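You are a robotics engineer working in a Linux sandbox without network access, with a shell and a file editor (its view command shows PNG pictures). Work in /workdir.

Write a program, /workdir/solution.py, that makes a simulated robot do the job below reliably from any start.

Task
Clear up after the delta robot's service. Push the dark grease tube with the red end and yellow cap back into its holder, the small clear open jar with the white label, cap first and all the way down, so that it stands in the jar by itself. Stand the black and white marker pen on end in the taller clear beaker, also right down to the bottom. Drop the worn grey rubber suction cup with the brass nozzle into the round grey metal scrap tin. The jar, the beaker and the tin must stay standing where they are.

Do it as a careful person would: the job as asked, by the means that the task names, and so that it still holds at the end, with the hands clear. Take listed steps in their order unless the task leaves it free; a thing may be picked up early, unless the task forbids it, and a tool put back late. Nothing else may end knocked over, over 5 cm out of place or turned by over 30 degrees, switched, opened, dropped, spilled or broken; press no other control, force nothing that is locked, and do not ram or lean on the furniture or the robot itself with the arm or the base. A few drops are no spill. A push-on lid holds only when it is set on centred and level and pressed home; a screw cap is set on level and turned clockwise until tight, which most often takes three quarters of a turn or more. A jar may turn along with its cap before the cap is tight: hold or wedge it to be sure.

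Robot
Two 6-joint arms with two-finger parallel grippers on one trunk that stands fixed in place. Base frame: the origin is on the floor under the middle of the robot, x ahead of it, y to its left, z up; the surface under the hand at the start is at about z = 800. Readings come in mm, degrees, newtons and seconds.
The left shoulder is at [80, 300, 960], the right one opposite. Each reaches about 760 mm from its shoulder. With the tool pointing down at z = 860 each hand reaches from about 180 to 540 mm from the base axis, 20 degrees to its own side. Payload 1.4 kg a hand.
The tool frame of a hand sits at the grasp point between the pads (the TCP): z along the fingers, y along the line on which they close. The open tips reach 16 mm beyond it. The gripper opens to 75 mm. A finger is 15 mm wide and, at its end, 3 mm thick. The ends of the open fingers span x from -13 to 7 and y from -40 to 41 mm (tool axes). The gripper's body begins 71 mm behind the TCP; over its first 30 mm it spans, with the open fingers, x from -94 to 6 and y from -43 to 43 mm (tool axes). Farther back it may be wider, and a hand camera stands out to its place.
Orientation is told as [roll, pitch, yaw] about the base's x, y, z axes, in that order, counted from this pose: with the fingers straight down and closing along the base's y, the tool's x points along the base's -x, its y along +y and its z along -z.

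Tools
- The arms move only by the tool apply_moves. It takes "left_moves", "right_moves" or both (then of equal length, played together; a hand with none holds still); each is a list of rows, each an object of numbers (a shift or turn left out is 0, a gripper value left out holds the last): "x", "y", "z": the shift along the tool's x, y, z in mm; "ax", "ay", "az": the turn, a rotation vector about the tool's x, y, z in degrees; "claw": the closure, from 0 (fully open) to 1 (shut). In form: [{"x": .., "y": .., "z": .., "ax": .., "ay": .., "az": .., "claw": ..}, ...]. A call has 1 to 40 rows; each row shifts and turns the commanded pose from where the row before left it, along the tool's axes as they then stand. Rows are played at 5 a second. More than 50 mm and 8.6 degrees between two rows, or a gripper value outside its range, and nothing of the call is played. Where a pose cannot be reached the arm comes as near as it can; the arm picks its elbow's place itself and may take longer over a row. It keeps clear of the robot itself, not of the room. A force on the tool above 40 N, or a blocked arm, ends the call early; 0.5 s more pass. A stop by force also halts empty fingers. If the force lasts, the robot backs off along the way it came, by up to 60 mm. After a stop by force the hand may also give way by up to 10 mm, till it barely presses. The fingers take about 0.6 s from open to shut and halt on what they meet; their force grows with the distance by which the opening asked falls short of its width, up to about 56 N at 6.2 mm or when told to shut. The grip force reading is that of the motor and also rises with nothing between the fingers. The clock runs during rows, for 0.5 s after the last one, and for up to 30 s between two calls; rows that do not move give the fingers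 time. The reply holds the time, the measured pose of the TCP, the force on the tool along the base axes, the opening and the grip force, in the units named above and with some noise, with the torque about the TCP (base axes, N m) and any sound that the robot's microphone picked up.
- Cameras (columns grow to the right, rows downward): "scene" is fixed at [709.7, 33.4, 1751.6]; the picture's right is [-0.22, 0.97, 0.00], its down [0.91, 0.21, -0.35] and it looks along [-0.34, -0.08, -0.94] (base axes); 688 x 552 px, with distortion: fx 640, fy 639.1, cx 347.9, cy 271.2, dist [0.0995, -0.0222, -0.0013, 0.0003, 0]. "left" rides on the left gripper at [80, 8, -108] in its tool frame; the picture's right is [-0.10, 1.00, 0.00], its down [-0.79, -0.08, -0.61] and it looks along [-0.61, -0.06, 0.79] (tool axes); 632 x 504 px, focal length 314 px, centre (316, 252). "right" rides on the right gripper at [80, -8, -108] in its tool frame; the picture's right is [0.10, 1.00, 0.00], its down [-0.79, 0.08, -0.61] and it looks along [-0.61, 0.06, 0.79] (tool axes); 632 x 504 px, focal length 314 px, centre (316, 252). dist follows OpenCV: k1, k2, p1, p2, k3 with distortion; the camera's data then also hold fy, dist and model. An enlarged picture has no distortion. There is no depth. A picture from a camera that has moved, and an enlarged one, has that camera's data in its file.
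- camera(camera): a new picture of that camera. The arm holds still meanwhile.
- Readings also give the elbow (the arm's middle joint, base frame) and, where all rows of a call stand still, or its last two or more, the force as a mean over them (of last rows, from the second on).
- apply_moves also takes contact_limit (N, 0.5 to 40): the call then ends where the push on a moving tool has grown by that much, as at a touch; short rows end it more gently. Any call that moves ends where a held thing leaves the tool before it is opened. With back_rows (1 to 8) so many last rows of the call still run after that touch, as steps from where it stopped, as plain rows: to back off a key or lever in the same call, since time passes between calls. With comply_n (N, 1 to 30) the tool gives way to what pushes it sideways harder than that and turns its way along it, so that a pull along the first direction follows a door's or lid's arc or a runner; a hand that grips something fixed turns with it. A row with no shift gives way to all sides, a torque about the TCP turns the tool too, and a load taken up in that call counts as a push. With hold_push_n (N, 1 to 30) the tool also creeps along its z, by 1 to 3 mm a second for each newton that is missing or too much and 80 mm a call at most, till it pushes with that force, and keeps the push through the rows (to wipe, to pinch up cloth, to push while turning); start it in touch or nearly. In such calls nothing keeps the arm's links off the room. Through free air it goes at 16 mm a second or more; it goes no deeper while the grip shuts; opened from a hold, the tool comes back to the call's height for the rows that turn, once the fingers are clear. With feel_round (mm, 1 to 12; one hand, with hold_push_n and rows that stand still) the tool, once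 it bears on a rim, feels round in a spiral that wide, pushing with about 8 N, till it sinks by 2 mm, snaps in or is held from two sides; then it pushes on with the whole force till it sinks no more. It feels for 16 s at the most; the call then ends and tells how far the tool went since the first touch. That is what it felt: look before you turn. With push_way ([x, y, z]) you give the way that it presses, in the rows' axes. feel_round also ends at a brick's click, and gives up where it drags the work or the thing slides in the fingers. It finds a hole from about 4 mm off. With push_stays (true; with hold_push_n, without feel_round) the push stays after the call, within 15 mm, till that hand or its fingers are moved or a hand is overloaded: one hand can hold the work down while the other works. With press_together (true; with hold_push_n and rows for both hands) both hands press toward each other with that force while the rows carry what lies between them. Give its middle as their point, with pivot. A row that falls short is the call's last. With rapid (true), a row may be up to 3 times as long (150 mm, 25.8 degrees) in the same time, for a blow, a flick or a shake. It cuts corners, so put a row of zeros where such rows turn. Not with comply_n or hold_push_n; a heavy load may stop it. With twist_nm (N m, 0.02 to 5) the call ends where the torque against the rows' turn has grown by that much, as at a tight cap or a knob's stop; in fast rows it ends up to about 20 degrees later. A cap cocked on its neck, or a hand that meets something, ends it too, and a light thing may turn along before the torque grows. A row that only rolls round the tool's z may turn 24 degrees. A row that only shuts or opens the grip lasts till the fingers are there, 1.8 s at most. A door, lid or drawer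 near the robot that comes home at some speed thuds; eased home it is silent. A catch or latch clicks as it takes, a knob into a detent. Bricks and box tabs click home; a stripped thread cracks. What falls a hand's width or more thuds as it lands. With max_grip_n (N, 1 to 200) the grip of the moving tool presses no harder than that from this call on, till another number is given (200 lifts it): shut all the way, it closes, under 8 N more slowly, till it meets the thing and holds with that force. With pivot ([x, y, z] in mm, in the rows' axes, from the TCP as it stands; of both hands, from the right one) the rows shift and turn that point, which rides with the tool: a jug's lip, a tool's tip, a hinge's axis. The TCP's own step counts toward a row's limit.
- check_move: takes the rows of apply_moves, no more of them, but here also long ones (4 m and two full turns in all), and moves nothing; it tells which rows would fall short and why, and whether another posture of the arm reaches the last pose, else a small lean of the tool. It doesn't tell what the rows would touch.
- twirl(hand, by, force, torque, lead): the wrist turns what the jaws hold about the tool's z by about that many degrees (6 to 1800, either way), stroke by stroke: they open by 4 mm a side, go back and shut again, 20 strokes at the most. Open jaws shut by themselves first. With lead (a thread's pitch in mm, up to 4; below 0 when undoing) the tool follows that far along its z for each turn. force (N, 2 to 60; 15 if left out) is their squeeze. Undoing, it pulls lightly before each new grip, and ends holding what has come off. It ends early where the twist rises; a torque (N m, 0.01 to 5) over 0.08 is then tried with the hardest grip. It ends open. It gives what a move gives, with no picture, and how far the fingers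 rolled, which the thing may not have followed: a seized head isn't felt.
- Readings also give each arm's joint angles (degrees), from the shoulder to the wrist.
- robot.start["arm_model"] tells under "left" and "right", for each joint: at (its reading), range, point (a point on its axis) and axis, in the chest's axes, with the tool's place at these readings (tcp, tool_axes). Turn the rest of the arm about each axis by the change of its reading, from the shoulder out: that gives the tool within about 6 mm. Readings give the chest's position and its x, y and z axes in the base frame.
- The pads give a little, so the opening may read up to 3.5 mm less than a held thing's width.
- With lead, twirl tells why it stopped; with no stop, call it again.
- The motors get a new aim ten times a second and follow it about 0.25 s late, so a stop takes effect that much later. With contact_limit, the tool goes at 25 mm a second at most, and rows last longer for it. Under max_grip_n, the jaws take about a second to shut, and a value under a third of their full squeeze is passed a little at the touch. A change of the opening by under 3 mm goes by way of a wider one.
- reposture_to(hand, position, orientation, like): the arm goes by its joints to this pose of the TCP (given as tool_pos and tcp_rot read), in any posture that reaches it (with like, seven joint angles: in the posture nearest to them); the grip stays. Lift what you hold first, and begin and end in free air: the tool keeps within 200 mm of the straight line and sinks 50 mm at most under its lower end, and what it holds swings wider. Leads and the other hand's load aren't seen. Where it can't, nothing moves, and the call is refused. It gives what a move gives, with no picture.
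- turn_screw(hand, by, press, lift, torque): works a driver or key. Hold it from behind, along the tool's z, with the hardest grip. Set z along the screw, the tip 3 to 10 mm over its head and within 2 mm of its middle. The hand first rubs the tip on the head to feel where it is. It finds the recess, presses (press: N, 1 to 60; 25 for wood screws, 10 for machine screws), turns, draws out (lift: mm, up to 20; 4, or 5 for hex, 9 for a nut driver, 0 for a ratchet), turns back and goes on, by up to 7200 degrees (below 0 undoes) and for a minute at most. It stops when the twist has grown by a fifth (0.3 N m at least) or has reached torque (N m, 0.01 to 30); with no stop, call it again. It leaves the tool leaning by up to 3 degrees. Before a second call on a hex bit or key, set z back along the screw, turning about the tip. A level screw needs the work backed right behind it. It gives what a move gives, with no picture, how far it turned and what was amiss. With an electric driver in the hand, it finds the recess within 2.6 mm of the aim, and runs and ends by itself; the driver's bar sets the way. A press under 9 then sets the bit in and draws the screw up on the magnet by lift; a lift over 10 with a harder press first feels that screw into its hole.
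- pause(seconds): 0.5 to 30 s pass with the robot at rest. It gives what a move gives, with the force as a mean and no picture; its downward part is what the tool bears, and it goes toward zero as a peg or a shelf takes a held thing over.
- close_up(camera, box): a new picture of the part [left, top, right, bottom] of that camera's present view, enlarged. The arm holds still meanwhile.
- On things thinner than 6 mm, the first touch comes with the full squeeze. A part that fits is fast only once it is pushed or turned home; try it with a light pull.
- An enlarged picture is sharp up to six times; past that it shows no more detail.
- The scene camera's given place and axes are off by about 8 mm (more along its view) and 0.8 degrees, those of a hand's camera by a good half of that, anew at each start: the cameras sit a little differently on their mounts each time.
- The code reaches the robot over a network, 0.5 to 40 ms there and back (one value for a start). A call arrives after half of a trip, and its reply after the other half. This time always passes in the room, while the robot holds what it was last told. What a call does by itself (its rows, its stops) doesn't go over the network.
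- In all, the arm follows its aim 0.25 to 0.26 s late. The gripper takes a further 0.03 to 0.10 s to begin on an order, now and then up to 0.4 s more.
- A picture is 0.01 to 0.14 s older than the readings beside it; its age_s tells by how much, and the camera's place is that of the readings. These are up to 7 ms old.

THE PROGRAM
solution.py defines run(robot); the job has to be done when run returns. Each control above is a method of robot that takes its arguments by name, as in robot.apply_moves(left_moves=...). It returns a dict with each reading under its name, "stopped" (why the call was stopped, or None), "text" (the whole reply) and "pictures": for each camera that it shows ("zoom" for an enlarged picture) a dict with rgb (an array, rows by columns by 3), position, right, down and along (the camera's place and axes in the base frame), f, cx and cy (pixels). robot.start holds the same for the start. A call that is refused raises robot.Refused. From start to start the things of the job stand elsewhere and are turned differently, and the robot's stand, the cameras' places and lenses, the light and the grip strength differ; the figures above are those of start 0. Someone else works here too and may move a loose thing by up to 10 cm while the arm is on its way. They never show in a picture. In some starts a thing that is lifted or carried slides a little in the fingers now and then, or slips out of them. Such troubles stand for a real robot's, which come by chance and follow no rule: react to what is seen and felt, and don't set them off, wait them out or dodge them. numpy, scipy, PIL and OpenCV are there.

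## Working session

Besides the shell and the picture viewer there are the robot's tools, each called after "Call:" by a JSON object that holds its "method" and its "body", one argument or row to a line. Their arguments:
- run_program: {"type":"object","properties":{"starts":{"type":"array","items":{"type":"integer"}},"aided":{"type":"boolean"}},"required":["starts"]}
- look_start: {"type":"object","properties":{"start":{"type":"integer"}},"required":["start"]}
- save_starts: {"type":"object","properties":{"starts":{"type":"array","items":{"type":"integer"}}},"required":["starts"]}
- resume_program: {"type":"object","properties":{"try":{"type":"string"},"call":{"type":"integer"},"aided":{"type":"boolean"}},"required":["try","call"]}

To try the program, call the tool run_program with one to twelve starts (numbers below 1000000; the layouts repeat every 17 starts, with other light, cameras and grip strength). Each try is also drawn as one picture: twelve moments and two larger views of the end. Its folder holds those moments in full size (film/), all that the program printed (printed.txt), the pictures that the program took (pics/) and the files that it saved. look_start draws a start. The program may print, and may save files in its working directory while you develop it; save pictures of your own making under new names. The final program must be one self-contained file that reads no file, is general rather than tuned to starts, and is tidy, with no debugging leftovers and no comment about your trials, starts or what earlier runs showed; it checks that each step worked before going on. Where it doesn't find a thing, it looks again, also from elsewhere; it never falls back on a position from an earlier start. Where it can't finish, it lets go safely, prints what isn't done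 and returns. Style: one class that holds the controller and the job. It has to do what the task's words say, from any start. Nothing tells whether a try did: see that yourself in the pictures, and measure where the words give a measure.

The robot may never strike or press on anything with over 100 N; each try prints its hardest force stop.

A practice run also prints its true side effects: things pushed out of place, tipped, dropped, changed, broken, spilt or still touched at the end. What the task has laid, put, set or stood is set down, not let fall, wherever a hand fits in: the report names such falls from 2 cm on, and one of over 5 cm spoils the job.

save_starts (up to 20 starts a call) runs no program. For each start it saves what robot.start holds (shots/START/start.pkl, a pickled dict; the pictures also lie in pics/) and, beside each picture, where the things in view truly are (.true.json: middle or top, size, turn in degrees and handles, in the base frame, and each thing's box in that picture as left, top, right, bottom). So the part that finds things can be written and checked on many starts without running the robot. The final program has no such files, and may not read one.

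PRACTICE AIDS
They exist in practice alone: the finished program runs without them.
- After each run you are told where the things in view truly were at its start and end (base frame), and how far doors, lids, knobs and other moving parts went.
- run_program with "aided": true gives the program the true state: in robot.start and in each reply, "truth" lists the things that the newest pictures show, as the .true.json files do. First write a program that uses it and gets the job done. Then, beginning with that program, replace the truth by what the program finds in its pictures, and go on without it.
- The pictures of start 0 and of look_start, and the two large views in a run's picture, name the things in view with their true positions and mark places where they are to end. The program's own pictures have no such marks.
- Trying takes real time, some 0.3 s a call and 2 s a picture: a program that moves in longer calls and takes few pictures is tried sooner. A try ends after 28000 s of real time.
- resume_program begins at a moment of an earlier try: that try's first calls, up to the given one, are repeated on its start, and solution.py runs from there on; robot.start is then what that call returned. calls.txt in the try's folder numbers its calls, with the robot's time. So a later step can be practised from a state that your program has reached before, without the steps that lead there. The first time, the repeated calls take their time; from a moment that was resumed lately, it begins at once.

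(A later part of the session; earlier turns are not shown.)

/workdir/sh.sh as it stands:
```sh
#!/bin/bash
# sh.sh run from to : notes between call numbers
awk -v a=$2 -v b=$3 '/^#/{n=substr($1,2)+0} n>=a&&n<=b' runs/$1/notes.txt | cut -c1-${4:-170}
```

Call:
{"method": "run_program", "body": {
  "starts": [15,16,17,18,22,23,24,26],
  "aided": true
}}

```text
start 15: the program ran to its end; ended at 190 s after 152 calls; force stops 0; side effects: none; picture: runs/013_start15/film.png
truly, at the start (base frame, mm): grease tube middle [420.0, 250.0, 875.0], turned -90.0 degrees; nut jar middle [480.0, 120.0, 834.0], turned -90.0 degrees; worn suction cup middle [546.0, -134.0, 823.0], turned -4.0 degrees; scrap tin middle [699.0, -31.0, 830.0], turned 68.0 degrees; marker pen middle [370.0, -20.0, 809.0], turned -90.0 degrees; water beaker middle [480.0, 4.0, 850.0], turned 67.0 degrees; out key middle [530.0, -335.0, 867.0], slid to -0.0 (shut 0.0, open 4.0); down key middle [538.0, -242.0, 867.0], slid to -0.0 (shut 0.0, open 4.0); jog-left key middle [574.0, -292.0, 867.0], slid to -0.0 (shut 0.0, open 4.0); home key middle [538.0, -430.0, 867.0], slid to -0.0 (shut 0.0, open 4.0); jog-right key middle [574.0, -378.0, 867.0], slid to -0.0 (shut 0.0, open 4.0); up key middle [608.0, -242.0, 867.0], slid to -0.0 (shut 0.0, open 4.0); in key middle [616.0, -335.0, 867.0], slid to -0.0 (shut 0.0, open 4.0); cycle stop key middle [538.0, -485.0, 867.0], slid to -0.0 (shut 0.0, open 4.0); turn key middle [602.0, -430.0, 867.0], slid to -0.0 (shut 0.0, open 4.0); start key middle [602.0, -485.0, 867.0], slid to -0.0 (shut 0.0, open 4.0)
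truly, at the end (base frame, mm): grease tube middle [483.0, 123.0, 879.0], turned -139.0 degrees; nut jar middle [480.0, 120.0, 834.0], turned -90.0 degrees; worn suction cup middle [711.0, -28.0, 838.0], turned 25.0 degrees; scrap tin middle [699.0, -31.0, 830.0], turned 68.0 degrees; marker pen middle [482.0, 6.0, 871.0], turned 36.0 degrees; water beaker middle [480.0, 4.0, 850.0], turned 67.0 degrees; out key middle [530.0, -335.0, 867.0], slid to -0.0 (shut 0.0, open 4.0); down key middle [538.0, -242.0, 867.0], slid to -0.0 (shut 0.0, open 4.0); jog-left key middle [574.0, -292.0, 867.0], slid to -0.0 (shut 0.0, open 4.0); home key middle [538.0, -430.0, 867.0], slid to -0.0 (shut 0.0, open 4.0); jog-right key middle [574.0, -378.0, 867.0], slid to -0.0 (shut 0.0, open 4.0); cycle stop key middle [538.0, -485.0, 867.0], slid to -0.0 (shut 0.0, open 4.0); up key middle [608.0, -242.0, 867.0], slid to -0.0 (shut 0.0, open 4.0); spray bottle trigger middle [514.0, 566.0, 1025.0], turned to -0.0 degrees (shut 0.0, open 20.0); in key middle [616.0, -335.0, 867.0], slid to -0.0 (shut 0.0, open 4.0); sample tile middle [590.0, 235.0, 809.0], turned -89.0 degrees
truly, parts that move: out key slides from 0 (shut) to 4 (open) mm: -0 at the start, -0 to -0 on the way, -0 at the end; down key slides from 0 (shut) to 4 (open) mm: -0 at the start, -0 to -0 on the way, -0 at the end; jog-left key slides from 0 (shut) to 4 (open) mm: -0 at the start, -0 to -0 on the way, -0 at the end; home key slides from 0 (shut) to 4 (open) mm: -0 at the start, -0 to -0 on the way, -0 at the end; jog-right key slides from 0 (shut) to 4 (open) mm: -0 at the start, -0 to -0 on the way, -0 at the end; up key slides from 0 (shut) to 4 (open) mm: -0 at the start, -0 to -0 on the way, -0 at the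 end; in key slides from 0 (shut) to 4 (open) mm: -0 at the start, -0 to -0 on the way, -0 at the end; cycle stop key slides from 0 (shut) to 4 (open) mm: -0 at the start, -0 to -0 on the way, -0 at the end
101 TROUBLE the cup is no longer where it was
calls 153 cpu 40

start 16: the program ran to its end; ended at 96 s after 84 calls; force stops 0; side effects: none; picture: runs/013_start16/film.png
truly, at the start (base frame, mm): grease tube middle [420.0, 200.0, 875.0], turned -90.0 degrees; nut jar middle [480.0, 70.0, 834.0], turned -90.0 degrees; worn suction cup middle [515.0, -201.0, 823.0], turned 109.0 degrees; scrap tin middle [713.0, -83.0, 830.0], turned 61.0 degrees; marker pen middle [370.0, -70.0, 809.0], turned -90.0 degrees; water beaker middle [519.0, -67.0, 850.0], turned 26.0 degrees; down key middle [538.0, -292.0, 867.0], slid to -0.0 (shut 0.0, open 4.0); out key middle [530.0, -385.0, 867.0], slid to -0.0 (shut 0.0, open 4.0); jog-left key middle [574.0, -342.0, 867.0], slid to -0.0 (shut 0.0, open 4.0); up key middle [608.0, -292.0, 867.0], slid to -0.0 (shut 0.0, open 4.0); red reject tray middle [590.0, 350.0, 815.0], turned -93.0 degrees; jog-right key middle [574.0, -428.0, 867.0], slid to -0.0 (shut 0.0, open 4.0); home key middle [538.0, -480.0, 867.0], slid to -0.0 (shut 0.0, open 4.0); in key middle [616.0, -385.0, 867.0], slid to -0.0 (shut 0.0, open 4.0); sample tile middle [590.0, 185.0, 809.0], turned -89.0 degrees; blue tile tray middle [590.0, 185.0, 815.0], turned -88.0 degrees
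truly, at the end (base frame, mm): grease tube middle [485.0, 68.0, 879.0], turned -30.0 degrees; nut jar middle [480.0, 70.0, 834.0], turned -90.0 degrees; worn suction cup middle [515.0, -201.0, 823.0], turned 109.0 degrees; scrap tin middle [713.0, -83.0, 830.0], turned 61.0 degrees; marker pen middle [448.0, -54.0, 810.0], turned -83.0 degrees; water beaker middle [519.0, -67.0, 850.0], turned 26.0 degrees; sample tile middle [590.0, 185.0, 809.0], turned -89.0 degrees; blue tile tray middle [590.0, 185.0, 815.0], turned -88.0 degrees; down key middle [538.0, -292.0, 867.0], slid to -0.0 (shut 0.0, open 4.0); tile chip middle [695.0, -70.0, 809.0], turned 61.0 degrees; tile chip middle [712.0, -83.0, 809.0], turned 61.0 degrees; up key middle [608.0, -292.0, 867.0], slid to -0.0 (shut 0.0, open 4.0); spray bottle middle [550.0, 510.0, 935.0], turned -10.0 degrees; tile chip middle [729.0, -96.0, 809.0], turned 61.0 degrees; red reject tray middle [590.0, 350.0, 815.0], turned -93.0 degrees; jog-left key middle [574.0, -342.0, 867.0], slid to -0.0 (shut 0.0, open 4.0)
truly, parts that move: down key slides from 0 (shut) to 4 (open) mm: -0 at the start, -0 to -0 on the way, -0 at the end; out key slides from 0 (shut) to 4 (open) mm: -0 at the start, -0 to -0 on the way, -0 at the end; jog-left key slides from 0 (shut) to 4 (open) mm: -0 at the start, -0 to -0 on the way, -0 at the end; up key slides from 0 (shut) to 4 (open) mm: -0 at the start, -0 to -0 on the way, -0 at the end; jog-right key slides from 0 (shut) to 4 (open) mm: -0 at the start, -0 to -0 on the way, -0 at the end; home key slides from 0 (shut) to 4 (open) mm: -0 at the start, -0 to -0 on the way, -0 at the end; in key slides from 0 (shut) to 4 (open) mm: -0 at the start, -0 to -0 on the way, -0 at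 the end; turn key slides from 0 (shut) to 4 (open) mm: -0 at the start, -0 to -0 on the way, -0 at the end
ach, approached as far as the arm can
67 TROUBLE the right arm did not get where it should: right hand out of reach, approached as far as the arm can
68 TROUBLE the right arm did not get where it should: right hand out of reach, approached as far as the arm can
69 TROUBLE the right arm did not get where it should: right hand out of reach, approached as far as the arm can
70 TROUBLE the right arm did not get where it should: right hand out of reach, approached as far as the arm can
71 TROUBLE the right arm did not get where it should: right hand out of reach, approached as far as the arm can
72 TROUBLE the right arm did not get where it should: right hand out of reach, approached as far as the arm can
73 TROUBLE the right arm did not get where it should: right hand out of reach, approached as far as the arm can
74 TROUBLE the right arm did not get where it should: right hand out of reach, approached as far as the arm can
75 TROUBLE the right arm did not get where it should: right hand out of reach, approached as far as the arm can
76 TROUBLE the right arm did not get where it should: right hand out of reach, approached as far as the arm can
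77 TROUBLE the right arm did not get where it should: right hand out of reach, approached as far as the arm can
78 TROUBLE the right arm did not get where it should: right hand out of reach, approached as far as the arm can
79 TROUBLE the right arm did not get where it should: right hand out of reach, approached as far as the arm can
80 TROUBLE the right arm did not get where it should: right hand out of reach, approached as far as the arm can
81 TROUBLE the right arm did not get where it should: right hand out of reach, approached as far as the arm can
82 TROUBLE the right arm did not get where it should: right hand out of reach, approached as far as the arm can
83 TROUBLE the right arm did not get where it should: right hand out of reach, approached as far as the arm can
84 TROUBLE the right arm did not get where it should: right hand out of reach, approached as far as the arm can
84 Not done: the tube is not in the jar: the right arm did not get where it should: right hand out of reach, approached as far as the arm can.
84 Not done: the pen is not in the beaker: the right arm did not get where it should: right hand out of reach, approached as far as the arm can.
84 Not done: the cup is not in the tin: the right arm did not get where it should: right hand out of reach, approached as far as the arm can.
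calls 85 cpu 22

start 17: the program ran to its end; ended at 173 s after 141 calls; force stops 0; side effects: none; picture: runs/013_start17/film.png
truly, at the start (base frame, mm): grease tube middle [420.0, 150.0, 875.0], turned -90.0 degrees; nut jar middle [480.0, 20.0, 834.0], turned -90.0 degrees; worn suction cup middle [551.0, -209.0, 823.0], turned 54.0 degrees; scrap tin middle [653.0, -75.0, 830.0], turned -160.0 degrees; marker pen middle [370.0, -120.0, 809.0], turned -90.0 degrees; water beaker middle [506.0, -97.0, 850.0], turned 136.0 degrees; down key middle [538.0, -342.0, 867.0], slid to -0.0 (shut 0.0, open 4.0); out key middle [530.0, -435.0, 867.0], slid to -0.0 (shut 0.0, open 4.0); jog-left key middle [574.0, -392.0, 867.0], slid to -0.0 (shut 0.0, open 4.0); red reject tray middle [590.0, 300.0, 815.0], turned -93.0 degrees; up key middle [608.0, -342.0, 867.0], slid to -0.0 (shut 0.0, open 4.0); spray bottle middle [550.0, 460.0, 935.0], turned -10.0 degrees; jog-right key middle [574.0, -478.0, 867.0], slid to -0.0 (shut 0.0, open 4.0); in key middle [616.0, -435.0, 867.0], slid to -0.0 (shut 0.0, open 4.0); sample tile middle [590.0, 135.0, 809.0], turned -89.0 degrees; blue tile tray middle [590.0, 135.0, 815.0], turned -88.0 degrees
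truly, at the end (base frame, mm): grease tube middle [481.0, 17.0, 879.0], turned -30.0 degrees; nut jar middle [480.0, 20.0, 834.0], turned -90.0 degrees; worn suction cup middle [668.0, -68.0, 834.0], turned 88.0 degrees; scrap tin middle [654.0, -75.0, 830.0], turned -160.0 degrees; marker pen middle [509.0, -96.0, 871.0], turned 15.0 degrees; water beaker middle [506.0, -97.0, 850.0], turned 136.0 degrees; spray bottle trigger middle [514.0, 466.0, 1025.0], turned to -0.0 degrees (shut 0.0, open 20.0); down key middle [538.0, -342.0, 867.0], slid to -0.0 (shut 0.0, open 4.0); out key middle [530.0, -435.0, 867.0], slid to -0.0 (shut 0.0, open 4.0); spray bottle middle [550.0, 460.0, 935.0], turned -10.0 degrees; jog-left key middle [574.0, -392.0, 867.0], slid to -0.0 (shut 0.0, open 4.0); up key middle [608.0, -342.0, 867.0], slid to -0.0 (shut 0.0, open 4.0); red reject tray middle [590.0, 300.0, 815.0], turned -93.0 degrees; jog-right key middle [574.0, -478.0, 867.0], slid to -0.0 (shut 0.0, open 4.0); home key middle [538.0, -530.0, 867.0], slid to -0.0 (shut 0.0, open 4.0); sample tile middle [590.0, 135.0, 809.0], turned -89.0 degrees
truly, parts that move: down key slides from 0 (shut) to 4 (open) mm: -0 at the start, -0 to -0 on the way, -0 at the end; out key slides from 0 (shut) to 4 (open) mm: -0 at the start, -0 to -0 on the way, -0 at the end; jog-left key slides from 0 (shut) to 4 (open) mm: -0 at the start, -0 to -0 on the way, -0 at the end; up key slides from 0 (shut) to 4 (open) mm: -0 at the start, -0 to -0 on the way, -0 at the end; jog-right key slides from 0 (shut) to 4 (open) mm: -0 at the start, -0 to -0 on the way, -0 at the end; in key slides from 0 (shut) to 4 (open) mm: -0 at the start, -0 to -0 on the way, -0 at the end; turn key slides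 from 0 (shut) to 4 (open) mm: -0 at the start, -0 to -0 on the way, -0 at the end; home key slides from 0 (shut) to 4 (open) mm: -0 at the start, -0 to -0 on the way, -0 at the end
calls 142 cpu 43

start 18: the program ran to its end; ended at 250 s after 191 calls; force stops 0; side effects: none; picture: runs/013_start18/film.png
truly, at the start (base frame, mm): grease tube middle [420.0, 200.0, 875.0], turned -90.0 degrees; nut jar middle [480.0, 70.0, 834.0], turned -90.0 degrees; worn suction cup middle [473.0, -233.0, 823.0], turned 51.0 degrees; scrap tin middle [719.0, -103.0, 830.0], turned -131.0 degrees; marker pen middle [370.0, -70.0, 809.0], turned -90.0 degrees; water beaker middle [569.0, -111.0, 850.0], turned -166.0 degrees; down key middle [538.0, -292.0, 867.0], slid to -0.0 (shut 0.0, open 4.0); out key middle [530.0, -385.0, 867.0], slid to -0.0 (shut 0.0, open 4.0); jog-left key middle [574.0, -342.0, 867.0], slid to -0.0 (shut 0.0, open 4.0); up key middle [608.0, -292.0, 867.0], slid to -0.0 (shut 0.0, open 4.0); red reject tray middle [590.0, 350.0, 815.0], turned -93.0 degrees; jog-right key middle [574.0, -428.0, 867.0], slid to -0.0 (shut 0.0, open 4.0); home key middle [538.0, -480.0, 867.0], slid to -0.0 (shut 0.0, open 4.0); in key middle [616.0, -385.0, 867.0], slid to -0.0 (shut 0.0, open 4.0); sample tile middle [590.0, 185.0, 809.0], turned -89.0 degrees; blue tile tray middle [590.0, 185.0, 815.0], turned -88.0 degrees
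truly, at the end (base frame, mm): grease tube middle [483.0, 68.0, 879.0], turned -30.0 degrees; nut jar middle [480.0, 70.0, 834.0], turned -90.0 degrees; worn suction cup middle [733.0, -93.0, 836.0], turned 132.0 degrees; scrap tin middle [720.0, -102.0, 830.0], turned -131.0 degrees; marker pen middle [570.0, -109.0, 871.0], turned -21.0 degrees; water beaker middle [569.0, -111.0, 850.0], turned -166.0 degrees; down key middle [538.0, -292.0, 867.0], slid to -0.0 (shut 0.0, open 4.0); out key middle [530.0, -385.0, 867.0], slid to -0.0 (shut 0.0, open 4.0); spray bottle trigger middle [514.0, 516.0, 1025.0], turned to -0.0 degrees (shut 0.0, open 20.0); jog-left key middle [574.0, -342.0, 867.0], slid to -0.0 (shut 0.0, open 4.0); home key middle [538.0, -480.0, 867.0], slid to -0.0 (shut 0.0, open 4.0); jog-right key middle [574.0, -428.0, 867.0], slid to -0.0 (shut 0.0, open 4.0); up key middle [608.0, -292.0, 867.0], slid to -0.0 (shut 0.0, open 4.0); spray bottle middle [550.0, 510.0, 935.0], turned -10.0 degrees; red reject tray middle [590.0, 350.0, 815.0], turned -93.0 degrees; in key middle [616.0, -385.0, 867.0], slid to -0.0 (shut 0.0, open 4.0)
truly, parts that move: down key slides from 0 (shut) to 4 (open) mm: -0 at the start, -0 to -0 on the way, -0 at the end; out key slides from 0 (shut) to 4 (open) mm: -0 at the start, -0 to -0 on the way, -0 at the end; jog-left key slides from 0 (shut) to 4 (open) mm: -0 at the start, -0 to -0 on the way, -0 at the end; up key slides from 0 (shut) to 4 (open) mm: -0 at the start, -0 to -0 on the way, -0 at the end; jog-right key slides from 0 (shut) to 4 (open) mm: -0 at the start, -0 to -0 on the way, -0 at the end; home key slides from 0 (shut) to 4 (open) mm: -0 at the start, -0 to -0 on the way, -0 at the end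; in key slides from 0 (shut) to 4 (open) mm: -0 at the start, -0 to -0 on the way, -0 at the end; turn key slides from 0 (shut) to 4 (open) mm: -0 at the start, -0 to -0 on the way, -0 at the end
68 TROUBLE the pen is no longer where it was
133 TROUBLE the right arm did not get where it should: stopped in row 8 (right hand): the held thing left the tool; the commanded pose is now the measured one
135 TROUBLE the cup has slipped out
calls 192 cpu 57

start 22: the program ran to its end; ended at 181 s after 145 calls; force stops 0; side effects: none; picture: runs/013_start22/film.png
truly, at the start (base frame, mm): grease tube middle [420.0, 200.0, 875.0], turned -90.0 degrees; nut jar middle [480.0, 70.0, 834.0], turned -90.0 degrees; worn suction cup middle [568.0, -163.0, 823.0], turned -99.0 degrees; scrap tin middle [728.0, -80.0, 830.0], turned 142.0 degrees; marker pen middle [370.0, -70.0, 809.0], turned -90.0 degrees; water beaker middle [595.0, -22.0, 850.0], turned -52.0 degrees; down key middle [538.0, -292.0, 867.0], slid to -0.0 (shut 0.0, open 4.0); out key middle [530.0, -385.0, 867.0], slid to -0.0 (shut 0.0, open 4.0); jog-left key middle [574.0, -342.0, 867.0], slid to -0.0 (shut 0.0, open 4.0); red reject tray middle [590.0, 350.0, 815.0], turned -93.0 degrees; up key middle [608.0, -292.0, 867.0], slid to -0.0 (shut 0.0, open 4.0); jog-right key middle [574.0, -428.0, 867.0], slid to -0.0 (shut 0.0, open 4.0); home key middle [538.0, -480.0, 867.0], slid to -0.0 (shut 0.0, open 4.0); in key middle [616.0, -385.0, 867.0], slid to -0.0 (shut 0.0, open 4.0); sample tile middle [590.0, 185.0, 809.0], turned -89.0 degrees; blue tile tray middle [590.0, 185.0, 815.0], turned -88.0 degrees
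truly, at the end (base frame, mm): grease tube middle [484.0, 67.0, 879.0], turned -30.0 degrees; nut jar middle [480.0, 70.0, 834.0], turned -90.0 degrees; worn suction cup middle [742.0, -80.0, 838.0], turned -88.0 degrees; scrap tin middle [729.0, -80.0, 830.0], turned 141.0 degrees; marker pen middle [584.0, -29.0, 869.0], turned -137.0 degrees; water beaker middle [596.0, -22.0, 850.0], turned -53.0 degrees; down key middle [538.0, -292.0, 867.0], slid to -0.0 (shut 0.0, open 4.0); out key middle [530.0, -385.0, 867.0], slid to -0.0 (shut 0.0, open 4.0); spray bottle trigger middle [514.0, 516.0, 1025.0], turned to -0.0 degrees (shut 0.0, open 20.0); jog-left key middle [574.0, -342.0, 867.0], slid to -0.0 (shut 0.0, open 4.0); home key middle [538.0, -480.0, 867.0], slid to -0.0 (shut 0.0, open 4.0); up key middle [608.0, -292.0, 867.0], slid to -0.0 (shut 0.0, open 4.0); jog-right key middle [574.0, -428.0, 867.0], slid to -0.0 (shut 0.0, open 4.0); spray bottle middle [550.0, 510.0, 935.0], turned -10.0 degrees; red reject tray middle [590.0, 350.0, 815.0], turned -93.0 degrees; in key middle [616.0, -385.0, 867.0], slid to -0.0 (shut 0.0, open 4.0)
truly, parts that move: down key slides from 0 (shut) to 4 (open) mm: -0 at the start, -0 to -0 on the way, -0 at the end; out key slides from 0 (shut) to 4 (open) mm: -0 at the start, -0 to -0 on the way, -0 at the end; jog-left key slides from 0 (shut) to 4 (open) mm: -0 at the start, -0 to -0 on the way, -0 at the end; up key slides from 0 (shut) to 4 (open) mm: -0 at the start, -0 to -0 on the way, -0 at the end; jog-right key slides from 0 (shut) to 4 (open) mm: -0 at the start, -0 to -0 on the way, -0 at the end; home key slides from 0 (shut) to 4 (open) mm: -0 at the start, -0 to -0 on the way, -0 at the end;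 in key slides from 0 (shut) to 4 (open) mm: -0 at the start, -0 to -0 on the way, -0 at the end; turn key slides from 0 (shut) to 4 (open) mm: -0 at the start, -0 to -0 on the way, -0 at the end
calls 146 cpu 40

start 23: the program ran to its end; ended at 182 s after 145 calls; force stops 0; side effects: none; picture: runs/013_start23/film.png
truly, at the start (base frame, mm): grease tube middle [420.0, 200.0, 875.0], turned -90.0 degrees; nut jar middle [480.0, 70.0, 834.0], turned -90.0 degrees; worn suction cup middle [597.0, -211.0, 823.0], turned -100.0 degrees; scrap tin middle [685.0, -67.0, 830.0], turned 9.0 degrees; marker pen middle [370.0, -70.0, 809.0], turned -90.0 degrees; water beaker middle [511.0, -40.0, 850.0], turned 8.0 degrees; down key middle [538.0, -292.0, 867.0], slid to -0.0 (shut 0.0, open 4.0); out key middle [530.0, -385.0, 867.0], slid to -0.0 (shut 0.0, open 4.0); jog-left key middle [574.0, -342.0, 867.0], slid to -0.0 (shut 0.0, open 4.0); up key middle [608.0, -292.0, 867.0], slid to -0.0 (shut 0.0, open 4.0); red reject tray middle [590.0, 350.0, 815.0], turned -93.0 degrees; jog-right key middle [574.0, -428.0, 867.0], slid to -0.0 (shut 0.0, open 4.0); home key middle [538.0, -480.0, 867.0], slid to -0.0 (shut 0.0, open 4.0); in key middle [616.0, -385.0, 867.0], slid to -0.0 (shut 0.0, open 4.0); sample tile middle [590.0, 185.0, 809.0], turned -89.0 degrees; blue tile tray middle [590.0, 185.0, 815.0], turned -88.0 degrees
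truly, at the end (base frame, mm): grease tube middle [482.0, 68.0, 879.0], turned -30.0 degrees; nut jar middle [480.0, 70.0, 834.0], turned -90.0 degrees; worn suction cup middle [689.0, -67.0, 837.0], turned 98.0 degrees; scrap tin middle [686.0, -66.0, 830.0], turned 8.0 degrees; marker pen middle [516.0, -37.0, 871.0], turned 35.0 degrees; water beaker middle [511.0, -40.0, 850.0], turned 8.0 degrees; down key middle [538.0, -292.0, 867.0], slid to -0.0 (shut 0.0, open 4.0); out key middle [530.0, -385.0, 867.0], slid to -0.0 (shut 0.0, open 4.0); spray bottle trigger middle [514.0, 516.0, 1025.0], turned to -0.0 degrees (shut 0.0, open 20.0); jog-left key middle [574.0, -342.0, 867.0], slid to -0.0 (shut 0.0, open 4.0); home key middle [538.0, -480.0, 867.0], slid to -0.0 (shut 0.0, open 4.0); jog-right key middle [574.0, -428.0, 867.0], slid to -0.0 (shut 0.0, open 4.0); up key middle [608.0, -292.0, 867.0], slid to -0.0 (shut 0.0, open 4.0); spray bottle middle [550.0, 510.0, 935.0], turned -10.0 degrees; in key middle [616.0, -385.0, 867.0], slid to -0.0 (shut 0.0, open 4.0); red reject tray middle [590.0, 350.0, 815.0], turned -93.0 degrees
truly, parts that move: down key slides from 0 (shut) to 4 (open) mm: -0 at the start, -0 to -0 on the way, -0 at the end; out key slides from 0 (shut) to 4 (open) mm: -0 at the start, -0 to -0 on the way, -0 at the end; jog-left key slides from 0 (shut) to 4 (open) mm: -0 at the start, -0 to -0 on the way, -0 at the end; up key slides from 0 (shut) to 4 (open) mm: -0 at the start, -0 to -0 on the way, -0 at the end; jog-right key slides from 0 (shut) to 4 (open) mm: -0 at the start, -0 to -0 on the way, -0 at the end; home key slides from 0 (shut) to 4 (open) mm: -0 at the start, -0 to -0 on the way, -0 at the end; in key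 slides from 0 (shut) to 4 (open) mm: -0 at the start, -0 to -0 on the way, -0 at the end; turn key slides from 0 (shut) to 4 (open) mm: -0 at the start, -0 to -0 on the way, -0 at the end
calls 146 cpu 39

start 24: the program ran to its end; ended at 259 s after 186 calls; force stops 0; side effects: none; picture: runs/013_start24/film.png
truly, at the start (base frame, mm): grease tube middle [420.0, 250.0, 875.0], turned -90.0 degrees; nut jar middle [480.0, 120.0, 834.0], turned -90.0 degrees; worn suction cup middle [519.0, -153.0, 823.0], turned 87.0 degrees; scrap tin middle [592.0, 58.0, 830.0], turned 105.0 degrees; marker pen middle [370.0, -20.0, 809.0], turned -90.0 degrees; water beaker middle [609.0, -103.0, 850.0], turned 22.0 degrees; out key middle [530.0, -335.0, 867.0], slid to -0.0 (shut 0.0, open 4.0); down key middle [538.0, -242.0, 867.0], slid to -0.0 (shut 0.0, open 4.0); jog-left key middle [574.0, -292.0, 867.0], slid to -0.0 (shut 0.0, open 4.0); up key middle [608.0, -242.0, 867.0], slid to -0.0 (shut 0.0, open 4.0); cycle stop key middle [538.0, -485.0, 867.0], slid to -0.0 (shut 0.0, open 4.0); start key middle [602.0, -485.0, 867.0], slid to -0.0 (shut 0.0, open 4.0); sample tile middle [590.0, 235.0, 809.0], turned -89.0 degrees; blue tile tray middle [590.0, 235.0, 815.0], turned -88.0 degrees; red reject tray middle [590.0, 400.0, 815.0], turned -93.0 degrees; spray bottle middle [550.0, 560.0, 935.0], turned -10.0 degrees
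truly, at the end (base frame, mm): grease tube middle [482.0, 120.0, 879.0], turned 160.0 degrees; nut jar middle [480.0, 120.0, 834.0], turned -90.0 degrees; worn suction cup middle [604.0, 59.0, 838.0], turned 163.0 degrees; scrap tin middle [592.0, 58.0, 830.0], turned 105.0 degrees; marker pen middle [612.0, -100.0, 871.0], turned -95.0 degrees; water beaker middle [610.0, -102.0, 850.0], turned 22.0 degrees; out key middle [530.0, -335.0, 867.0], slid to -0.0 (shut 0.0, open 4.0); down key middle [538.0, -242.0, 867.0], slid to -0.0 (shut 0.0, open 4.0); jog-left key middle [574.0, -292.0, 867.0], slid to -0.0 (shut 0.0, open 4.0); home key middle [538.0, -430.0, 867.0], slid to -0.0 (shut 0.0, open 4.0); jog-right key middle [574.0, -378.0, 867.0], slid to -0.0 (shut 0.0, open 4.0); cycle stop key middle [538.0, -485.0, 867.0], slid to -0.0 (shut 0.0, open 4.0); up key middle [608.0, -242.0, 867.0], slid to -0.0 (shut 0.0, open 4.0); spray bottle trigger middle [514.0, 566.0, 1025.0], turned to -0.0 degrees (shut 0.0, open 20.0); in key middle [616.0, -335.0, 867.0], slid to -0.0 (shut 0.0, open 4.0); sample tile middle [590.0, 235.0, 809.0], turned -89.0 degrees
truly, parts that move: out key slides from 0 (shut) to 4 (open) mm: -0 at the start, -0 to -0 on the way, -0 at the end; down key slides from 0 (shut) to 4 (open) mm: -0 at the start, -0 to -0 on the way, -0 at the end; jog-left key slides from 0 (shut) to 4 (open) mm: -0 at the start, -0 to -0 on the way, -0 at the end; up key slides from 0 (shut) to 4 (open) mm: -0 at the start, -0 to -0 on the way, -0 at the end; cycle stop key slides from 0 (shut) to 4 (open) mm: -0 at the start, -0 to -0 on the way, -0 at the end; start key slides from 0 (shut) to 4 (open) mm: -0 at the start, -0 to -0 on the way, -0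 at the end; speed dial turns from 0 (shut) to 90 (open) degrees: 90 at the start, 90 to 90 on the way, 90 at the end; spray bottle trigger turns from 0 (shut) to 20 (open) degrees: -0 at the start, -0 to -0 on the way, -0 at the end
28 TROUBLE the right arm did not get where it should: stopped in row 8 (right hand): the held thing left the tool; the commanded pose is now the measured one
92 TROUBLE the right arm did not get where it should: stopped in row 16 (right hand): the held thing left the tool; the commanded pose is now the measured one
calls 187 cpu 51

start 26: the program ran to its end; ended at 174 s after 138 calls; force stops 0; side effects: none; picture: runs/013_start26/film.png
truly, at the start (base frame, mm): grease tube middle [420.0, 200.0, 875.0], turned -90.0 degrees; nut jar middle [480.0, 70.0, 834.0], turned -90.0 degrees; worn suction cup middle [508.0, -186.0, 823.0], turned -127.0 degrees; scrap tin middle [663.0, -55.0, 830.0], turned -60.0 degrees; marker pen middle [370.0, -70.0, 809.0], turned -90.0 degrees; water beaker middle [515.0, -52.0, 850.0], turned -81.0 degrees; down key middle [538.0, -292.0, 867.0], slid to -0.0 (shut 0.0, open 4.0); jog-left key middle [574.0, -342.0, 867.0], slid to -0.0 (shut 0.0, open 4.0); red reject tray middle [590.0, 350.0, 815.0], turned -93.0 degrees; up key middle [608.0, -292.0, 867.0], slid to -0.0 (shut 0.0, open 4.0); jog-right key middle [574.0, -428.0, 867.0], slid to -0.0 (shut 0.0, open 4.0); home key middle [538.0, -480.0, 867.0], slid to -0.0 (shut 0.0, open 4.0); sample tile middle [590.0, 185.0, 809.0], turned -89.0 degrees; in key middle [616.0, -385.0, 867.0], slid to -0.0 (shut 0.0, open 4.0); blue tile tray middle [590.0, 185.0, 815.0], turned -88.0 degrees; spray bottle middle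 [550.0, 510.0, 935.0], turned -10.0 degrees
truly, at the end (base frame, mm): grease tube middle [482.0, 68.0, 879.0], turned -30.0 degrees; nut jar middle [480.0, 70.0, 834.0], turned -90.0 degrees; worn suction cup middle [674.0, -48.0, 838.0], turned -75.0 degrees; scrap tin middle [663.0, -55.0, 830.0], turned -60.0 degrees; marker pen middle [515.0, -49.0, 871.0], turned 34.0 degrees; water beaker middle [515.0, -52.0, 850.0], turned -81.0 degrees; down key middle [538.0, -292.0, 867.0], slid to -0.0 (shut 0.0, open 4.0); out key middle [530.0, -385.0, 867.0], slid to -0.0 (shut 0.0, open 4.0); spray bottle trigger middle [514.0, 516.0, 1025.0], turned to -0.0 degrees (shut 0.0, open 20.0); jog-left key middle [574.0, -342.0, 867.0], slid to -0.0 (shut 0.0, open 4.0); home key middle [538.0, -480.0, 867.0], slid to -0.0 (shut 0.0, open 4.0); jog-right key middle [574.0, -428.0, 867.0], slid to -0.0 (shut 0.0, open 4.0); up key middle [608.0, -292.0, 867.0], slid to -0.0 (shut 0.0, open 4.0); spray bottle middle [550.0, 510.0, 935.0], turned -10.0 degrees; red reject tray middle [590.0, 350.0, 815.0], turned -93.0 degrees; in key middle [616.0, -385.0, 867.0], slid to -0.0 (shut 0.0, open 4.0)
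truly, parts that move: down key slides from 0 (shut) to 4 (open) mm: -0 at the start, -0 to -0 on the way, -0 at the end; jog-left key slides from 0 (shut) to 4 (open) mm: -0 at the start, -0 to -0 on the way, -0 at the end; up key slides from 0 (shut) to 4 (open) mm: -0 at the start, -0 to -0 on the way, -0 at the end; jog-right key slides from 0 (shut) to 4 (open) mm: -0 at the start, -0 to -0 on the way, -0 at the end; home key slides from 0 (shut) to 4 (open) mm: -0 at the start, -0 to -0 on the way, -0 at the end; in key slides from 0 (shut) to 4 (open) mm: -0 at the start, -0 to -0 on the way, -0 at the end; cycle stop key slides from 0 (shut) to 4 (open) mm: -0 at the start, -0 to -0 on the way, -0 at the end; start key slides from 0 (shut) to 4 (open) mm: -0 at the start, -0 to -0 on the way, -0 at the end
calls 139 cpu 41
```

```bash
cd /workdir && ./sh.sh 013_start16 38 70 260
```

```text
#38 camera {'camera': 'right'}
     learn right tin 0.81/1.00 cup 0.75/1.00 pen 0.80/1.00 tube 0.63/0.49 beaker 0.45/1.00
     check right there jar 0.48/1.00 jar+ 0.48/1.00 err [-5.9  1.2  0.1] tilt 0/0
#39 camera {'camera': 'scene'}
     learn scene tin 0.78/1.00 cup 0.88/1.00 pen 0.75/1.00 tube 0.49/0.30 beaker 0.93/1.00
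     check scene there jar 0.49/0.43 jar+ 0.49/0.43 err [-5.9  1.2  0.1] tilt 0/0
#40 move left 7 rows t 52.1 pos [480.7  61.1 963.5] F [-1.2 -1.1  1. ] gap 16.4 22.7  
#41 move left 2 rows t 53.1 pos [479.7  61.3 952.2] F [-0.1 -0.4  0.9] gap 16.4 23.2  
     reached left off [ 0.2 -0.9  0.7  0.2 -0.  -0.2] lead [-1.3  0.9  1.7 -0.  -0.6  0.2]
#42 camera {'camera': 'left'}
     check left there tube 0.57/0.96 tube+ 0.42/0.94 err [-6.3  4.5 -0.7] tilt 0/1
     learn left cup 0.57/1.00 beaker 0.53/1.00
     check left there jar 0.78/0.53 jar+ 0.78/0.53 err [-6.   1.6  0.1] tilt 0/0
#43 camera {'camera': 'right'}
     learn right tin 0.81/1.00 cup 0.75/1.00 pen 0.80/1.00 tube 0.67/0.48 beaker 0.43/1.00
     check right there jar 0.51/0.82 jar+ 0.50/0.82 err [-6.   1.6  0.1] tilt 0/0
#44 camera {'camera': 'scene'}
     learn scene tin 0.78/1.00 cup 0.87/1.00 pen 0.75/1.00 tube 0.48/0.24 beaker 0.93/1.00
     check scene there jar 0.47/0.33 jar+ 0.47/0.33 err [-6.   1.6  0.1] tilt 0/0
#45 move left 7 rows t 56.2 pos [478.2  64.4 916.2] F [ 0.4 -1.6  1.8] gap 16.4 22.7  
#46 move left 2 rows t 57.1 pos [479.2  65.2 915.3] F [ 0.4 -0.1  0.5] gap 16.4 22.4  
     reached left off [ 0.2  0.3 -0.4 -0.1  0.3  0. ] lead [-1.3  2.   3.4  0.3 -1.1  0.1]
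#47 move left 4 rows t 58.4 pos [484.2  63.1 913.1] F [ 1.9 -2.3  2.6] gap 16.4 22.6  
     reached left off [-6.4  0.8  0.7  0.2 -1.7 -0.1] lead [5.3 1.7 2.5 0.  0.6 0.1]
RELEASE tube err [-5.7  2.6 -0.2] tilt 1/1 truth [485.0, 67.0, 879.0] holder err [-6.   1.6  0.1] tilt 0/0
#48 move left 4 rows t 60.0 pos [484.1  63.2 913. ] F [ 0.  -0.1  0.2] gap 46.3 0.1  
#49 move left 8 rows t 62.1 pos [453.4  80.8 958.4] F [ 4.9 -3.6  0.5] gap 46.3 0.0  
     reached left off [ 4.4  0.5  6.5  0.1  0.7 -0.1] lead [ 0.9  1.2 -4.   0.1 -0.1  0.2]
#50 move left 14 rows t 65.6 pos [ 260.   279.6 1025.8] F [ 1.6 -0.8  1.3] gap 75.0 0.0  
     reached left off [-1.1  1.7 -0.2 -0.5  0.1  0.1] lead [ 1.8 -1.1 -0.1  0.6 -0.1 -0.2]
#51 camera {'camera': 'scene'}
     check scene there jar 0.79/1.00 jar+ 0.79/1.00 err [-6.   1.5  0.1] tilt 0/0
     check scene there tin 0.78/1.00 tin+ 0.80/1.00 err [-2.6 -0.3  0. ] tilt 0/0
     check scene there cup 0.88/1.00 cup+ 0.88/1.00 err [-5.9 -1.7  0. ] tilt 0/0
     check scene there pen 0.75/1.00 pen+ 0.76/1.00 err [-6.5 -0.3 -0.1] tilt 90/0
     check scene there beaker 0.93/1.00 beaker+ 0.93/1.00 err [-4.2  0.6 -0.3] tilt 0/0
#52 close_up {'camera': 'scene', 'box': [306, 221, 494, 372]}
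     cands tube [(0.35, 484, 69, 878)]
#53 close_up {'camera': 'left', 'box': [175, 64, 393, 238]}
     cands tube [(0.57, 476, 73, 879), (0.44, 476, 73, 879)]
INSIDE tube True err [-8.3  5.8  0.9] tilt 1/0
#54 camera {'camera': 'scene'}
     check scene there jar 0.79/0.98 jar+ 0.79/0.98 err [-6.   1.5  0.1] tilt 0/0
     check scene there tin 0.78/1.00 tin+ 0.80/1.00 err [-2.6 -0.4  0. ] tilt 0/0
     check scene there cup 0.88/1.00 cup+ 0.88/1.00 err [-6.  -1.7  0. ] tilt 0/0
     check scene there pen 0.75/1.00 pen+ 0.75/1.00 err [-6.6 -0.3 -0.1] tilt 90/0
     check scene there beaker 0.93/1.00 beaker+ 0.93/1.00 err [-4.2  0.5 -0.3] tilt 0/0
GRASP pen {'cost': 13.1, 'hand': 'right', 'heading': 89.9, 'pitch': -5.0, 'roll': 0.0, 'hold': 117.0, 'gap': 48.0} [[ 1.9 30.   0.   0. ]] err [-6.6 -0.4 -0.1] tilt 90/0
#55 move right 17 rows t 72.7 pos [366.6  -4.4 894.8] F [-4.4 -5.2 -1.3] gap 48.0 0.0  
     reached right off [ 0.1  0.3 -2.3  0.3 -0.7  0.1] lead [ 0.2 -0.5  2.6 -0.3  0.6 -0.1]
#56 camera {'camera': 'right'}
     learn right jar 0.65/0.53 tube 0.48/0.56 beaker 0.62/0.38
     check right there pen 0.67/0.74 pen+ 0.69/0.73 err [-6.5  3.7 -0.1] tilt 90/0
#57 move right 3 rows t 74.5 pos [363.8  -6.2 884.3] F [1.7 2.3 1.4] gap 48.0 0.1  
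     reached right off [-0.3 -1.5 -0.8 -0.1  0.2 -0.3] lead [-0.4  0.3  3.5 -0.4  0.5  0.2]
#58 camera {'camera': 'right'}
     learn right jar 0.63/0.50 tube 0.49/0.50 beaker 0.54/0.24
     check right gone pen 0.03/0.75 pen+ 0.03/0.75 err [-85.1 -12.8  -1.1] tilt 90/90
PRINT TROUBLE the pen is no longer where it was
#59 move right 8 rows t 76.7 pos [373.8   5.6 937.9] F [-4.9 -6.7 -4.3] gap 48.0 0.0  ['right hand out of reach, approached as far as the arm can: row 6 (row 6: joint 4 at its end (1 is at the shoulder); short by 6.0 mm and 0.0 degrees)']
     reached right off [-9.5 -9.8 12.7  2.2 -2.5  0.3] lead [-0.  0.  0. -0. -0. -0.]
PRINT TROUBLE the right arm did not get where it should: right hand out of reach, approached as far as the arm can
#60 move right 8 rows t 77.4 pos [373.1   6.8 938. ] F [ 1.4 -0.6 -0.7] gap 48.0 0.1  ['right hand out of reach, approached as far as the arm can: row 1 (row 1: joint 4 at its end (1 is at the shoulder); short by 6.0 mm and 0.0 degrees)']
     reached right off [-1.8  1.1 66.8  0.  -0.  -0.1] lead [ 0.  0.  0.  0. -0.  0.]
PRINT TROUBLE the right arm did not get where it should: right hand out of reach, approached as far as the arm can
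#61 move right 8 rows t 78.2 pos [373.3   6.9 938.3] F [-5.9 -6.4 -4.1] gap 48.0 0.0  ['right hand out of reach, approached as far as the arm can: row 1 (row 1: joint 4 at its end (1 is at the shoulder); short by 6.0 mm and 0.0 degrees)']
     reached right off [-0.6  0.3 66.7  0.1 -0.1  0. ] lead [ 0. -0.  0.  0.  0. -0.]
PRINT TROUBLE the right arm did not get where it should: right hand out of reach, approached as far as the arm can
#62 move right 8 rows t 78.9 pos [373.2   7.  938.5] F [-0.6  0.3 -0.7] gap 48.0 0.0  ['right hand out of reach, approached as far as the arm can: row 1 (row 1: joint 4 at its end (1 is at the shoulder); short by 6.0 mm and 0.0 degrees)']
     reached right off [-0.6  0.6 66.8 -0.1 -0.  -0. ] lead [ 0. -0.  0. -0.  0.  0.]
PRINT TROUBLE the right arm did not get where it should: right hand out of reach, approached as far as the arm can
#63 move right 8 rows t 79.7 pos [373.2   6.9 938.5] F [-2.3 -2.3 -3.2] gap 48.0 0.0  ['right hand out of reach, approached as far as the arm can: row 1 (row 1: joint 4 at its end (1 is at the shoulder); short by 6.0 mm and 0.0 degrees)']
     reached right off [-0.4  0.5 67.  -0.   0.   0. ] lead [ 0. -0.  0. -0.  0.  0.]
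PRINT TROUBLE the right arm did not get where it should: right hand out of reach, approached as far as the arm can
#64 move right 8 rows t 80.4 pos [372.8   6.3 937.8] F [-2.7 -3.2 -3.1] gap 48.0 0.0  ['right hand out of reach, approached as far as the arm can: row 1 (row 1: joint 4 at its end (1 is at the shoulder); short by 6.0 mm and 0.0 degrees)']
     reached right off [ 0.   0.9 67.7 -0.1  0.2 -0. ] lead [ 0.  0.  0.  0.  0. -0.]
PRINT TROUBLE the right arm did not get where it should: right hand out of reach, approached as far as the arm can
#65 move right 8 rows t 81.3 pos [373.8   7.9 940.1] F [-3.5 -5.2 -2.5] gap 48.0 0.2  ['right hand out of reach, approached as far as the arm can: row 1 (row 1: joint 4 at its end (1 is at the shoulder); short by 5.0 mm and 0.0 degrees)']
     reached right off [-2.  -0.6 64.7  0.4 -0.5  0. ] lead [-0.  0.  0. -0.  0. -0.]
PRINT TROUBLE the right arm did not get where it should: right hand out of reach, approached as far as the arm can
#66 move right 8 rows t 82.1 pos [373.9   7.8 940.5] F [ 4.   4.3 -0.1] gap 48.0 0.0  ['right hand out of reach, approached as far as the arm can: row 1 (row 1: joint 4 at its end (1 is at the shoulder); short by 6.0 mm and 0.0 degrees)']
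     reached right off [-0.4  0.4 66.6 -0.   0.   0. ] lead [ 0.  0.  0. -0.  0. -0.]
PRINT TROUBLE the right arm did not get where it should: right hand out of reach, approached as far as the arm can
#67 move right 8 rows t 83.0 pos [373.3   7.5 941.1] F [-3.2 -4.  -4.4] gap 48.0 0.1  ['right hand out of reach, approached as far as the arm can: row 1 (row 1: joint 4 at its end (1 is at the shoulder); short by 6.0 mm and 0.0 degrees)']
     reached right off [-0.1  1.1 66.4  0.  -0.1  0.1] lead [ 0. -0.  0.  0.  0. -0.]
PRINT TROUBLE the right arm did not get where it should: right hand out of reach, approached as far as the arm can
#68 move right 8 rows t 83.8 pos [373.1   7.1 944. ] F [7.6 7.9 2.2] gap 48.0 0.2  ['right hand out of reach, approached as far as the arm can: row 1 (row 1: joint 4 at its end (1 is at the shoulder); short by 6.0 mm and 0.0 degrees)']
     reached right off [ 0.   0.6 64.1  0.1 -0.2  0. ] lead [ 0. -0.  0. -0. -0. -0.]
PRINT TROUBLE the right arm did not get where it should: right hand out of reach, approached as far as the arm can
#69 move right 8 rows t 84.5 pos [372.9   7.2 943.8] F [ 2.9  2.2 -0.9] gap 48.0 0.0  ['right hand out of reach, approached as far as the arm can: row 1 (row 1: joint 4 at its end (1 is at the shoulder); short by 6.0 mm and 0.0 degrees)']
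     reached right off [-0.5  0.8 67.1 -0.   0.1 -0. ] lead [ 0.  0.  0.  0. -0. -0.]
PRINT TROUBLE the right arm did not get where it should: right hand out of reach, approached as far as the arm can
#70 move right 8 rows t 85.3 pos [372.7   7.5 944. ] F [-0.8 -2.2 -3.3] gap 48.0 0.1  ['right hand out of reach, approached as far as the arm can: row 1 (row 1: joint 4 at its end (1 is at the shoulder); short by 6.0 mm and 0.0 degrees)']
     reached right off [-0.7  0.8 66.8  0.  -0.1 -0.1] lead [ 0.  0.  0. -0. -0. -0.]
PRINT TROUBLE the right arm did not get where it should: right hand out of reach, approached as far as the arm can
```

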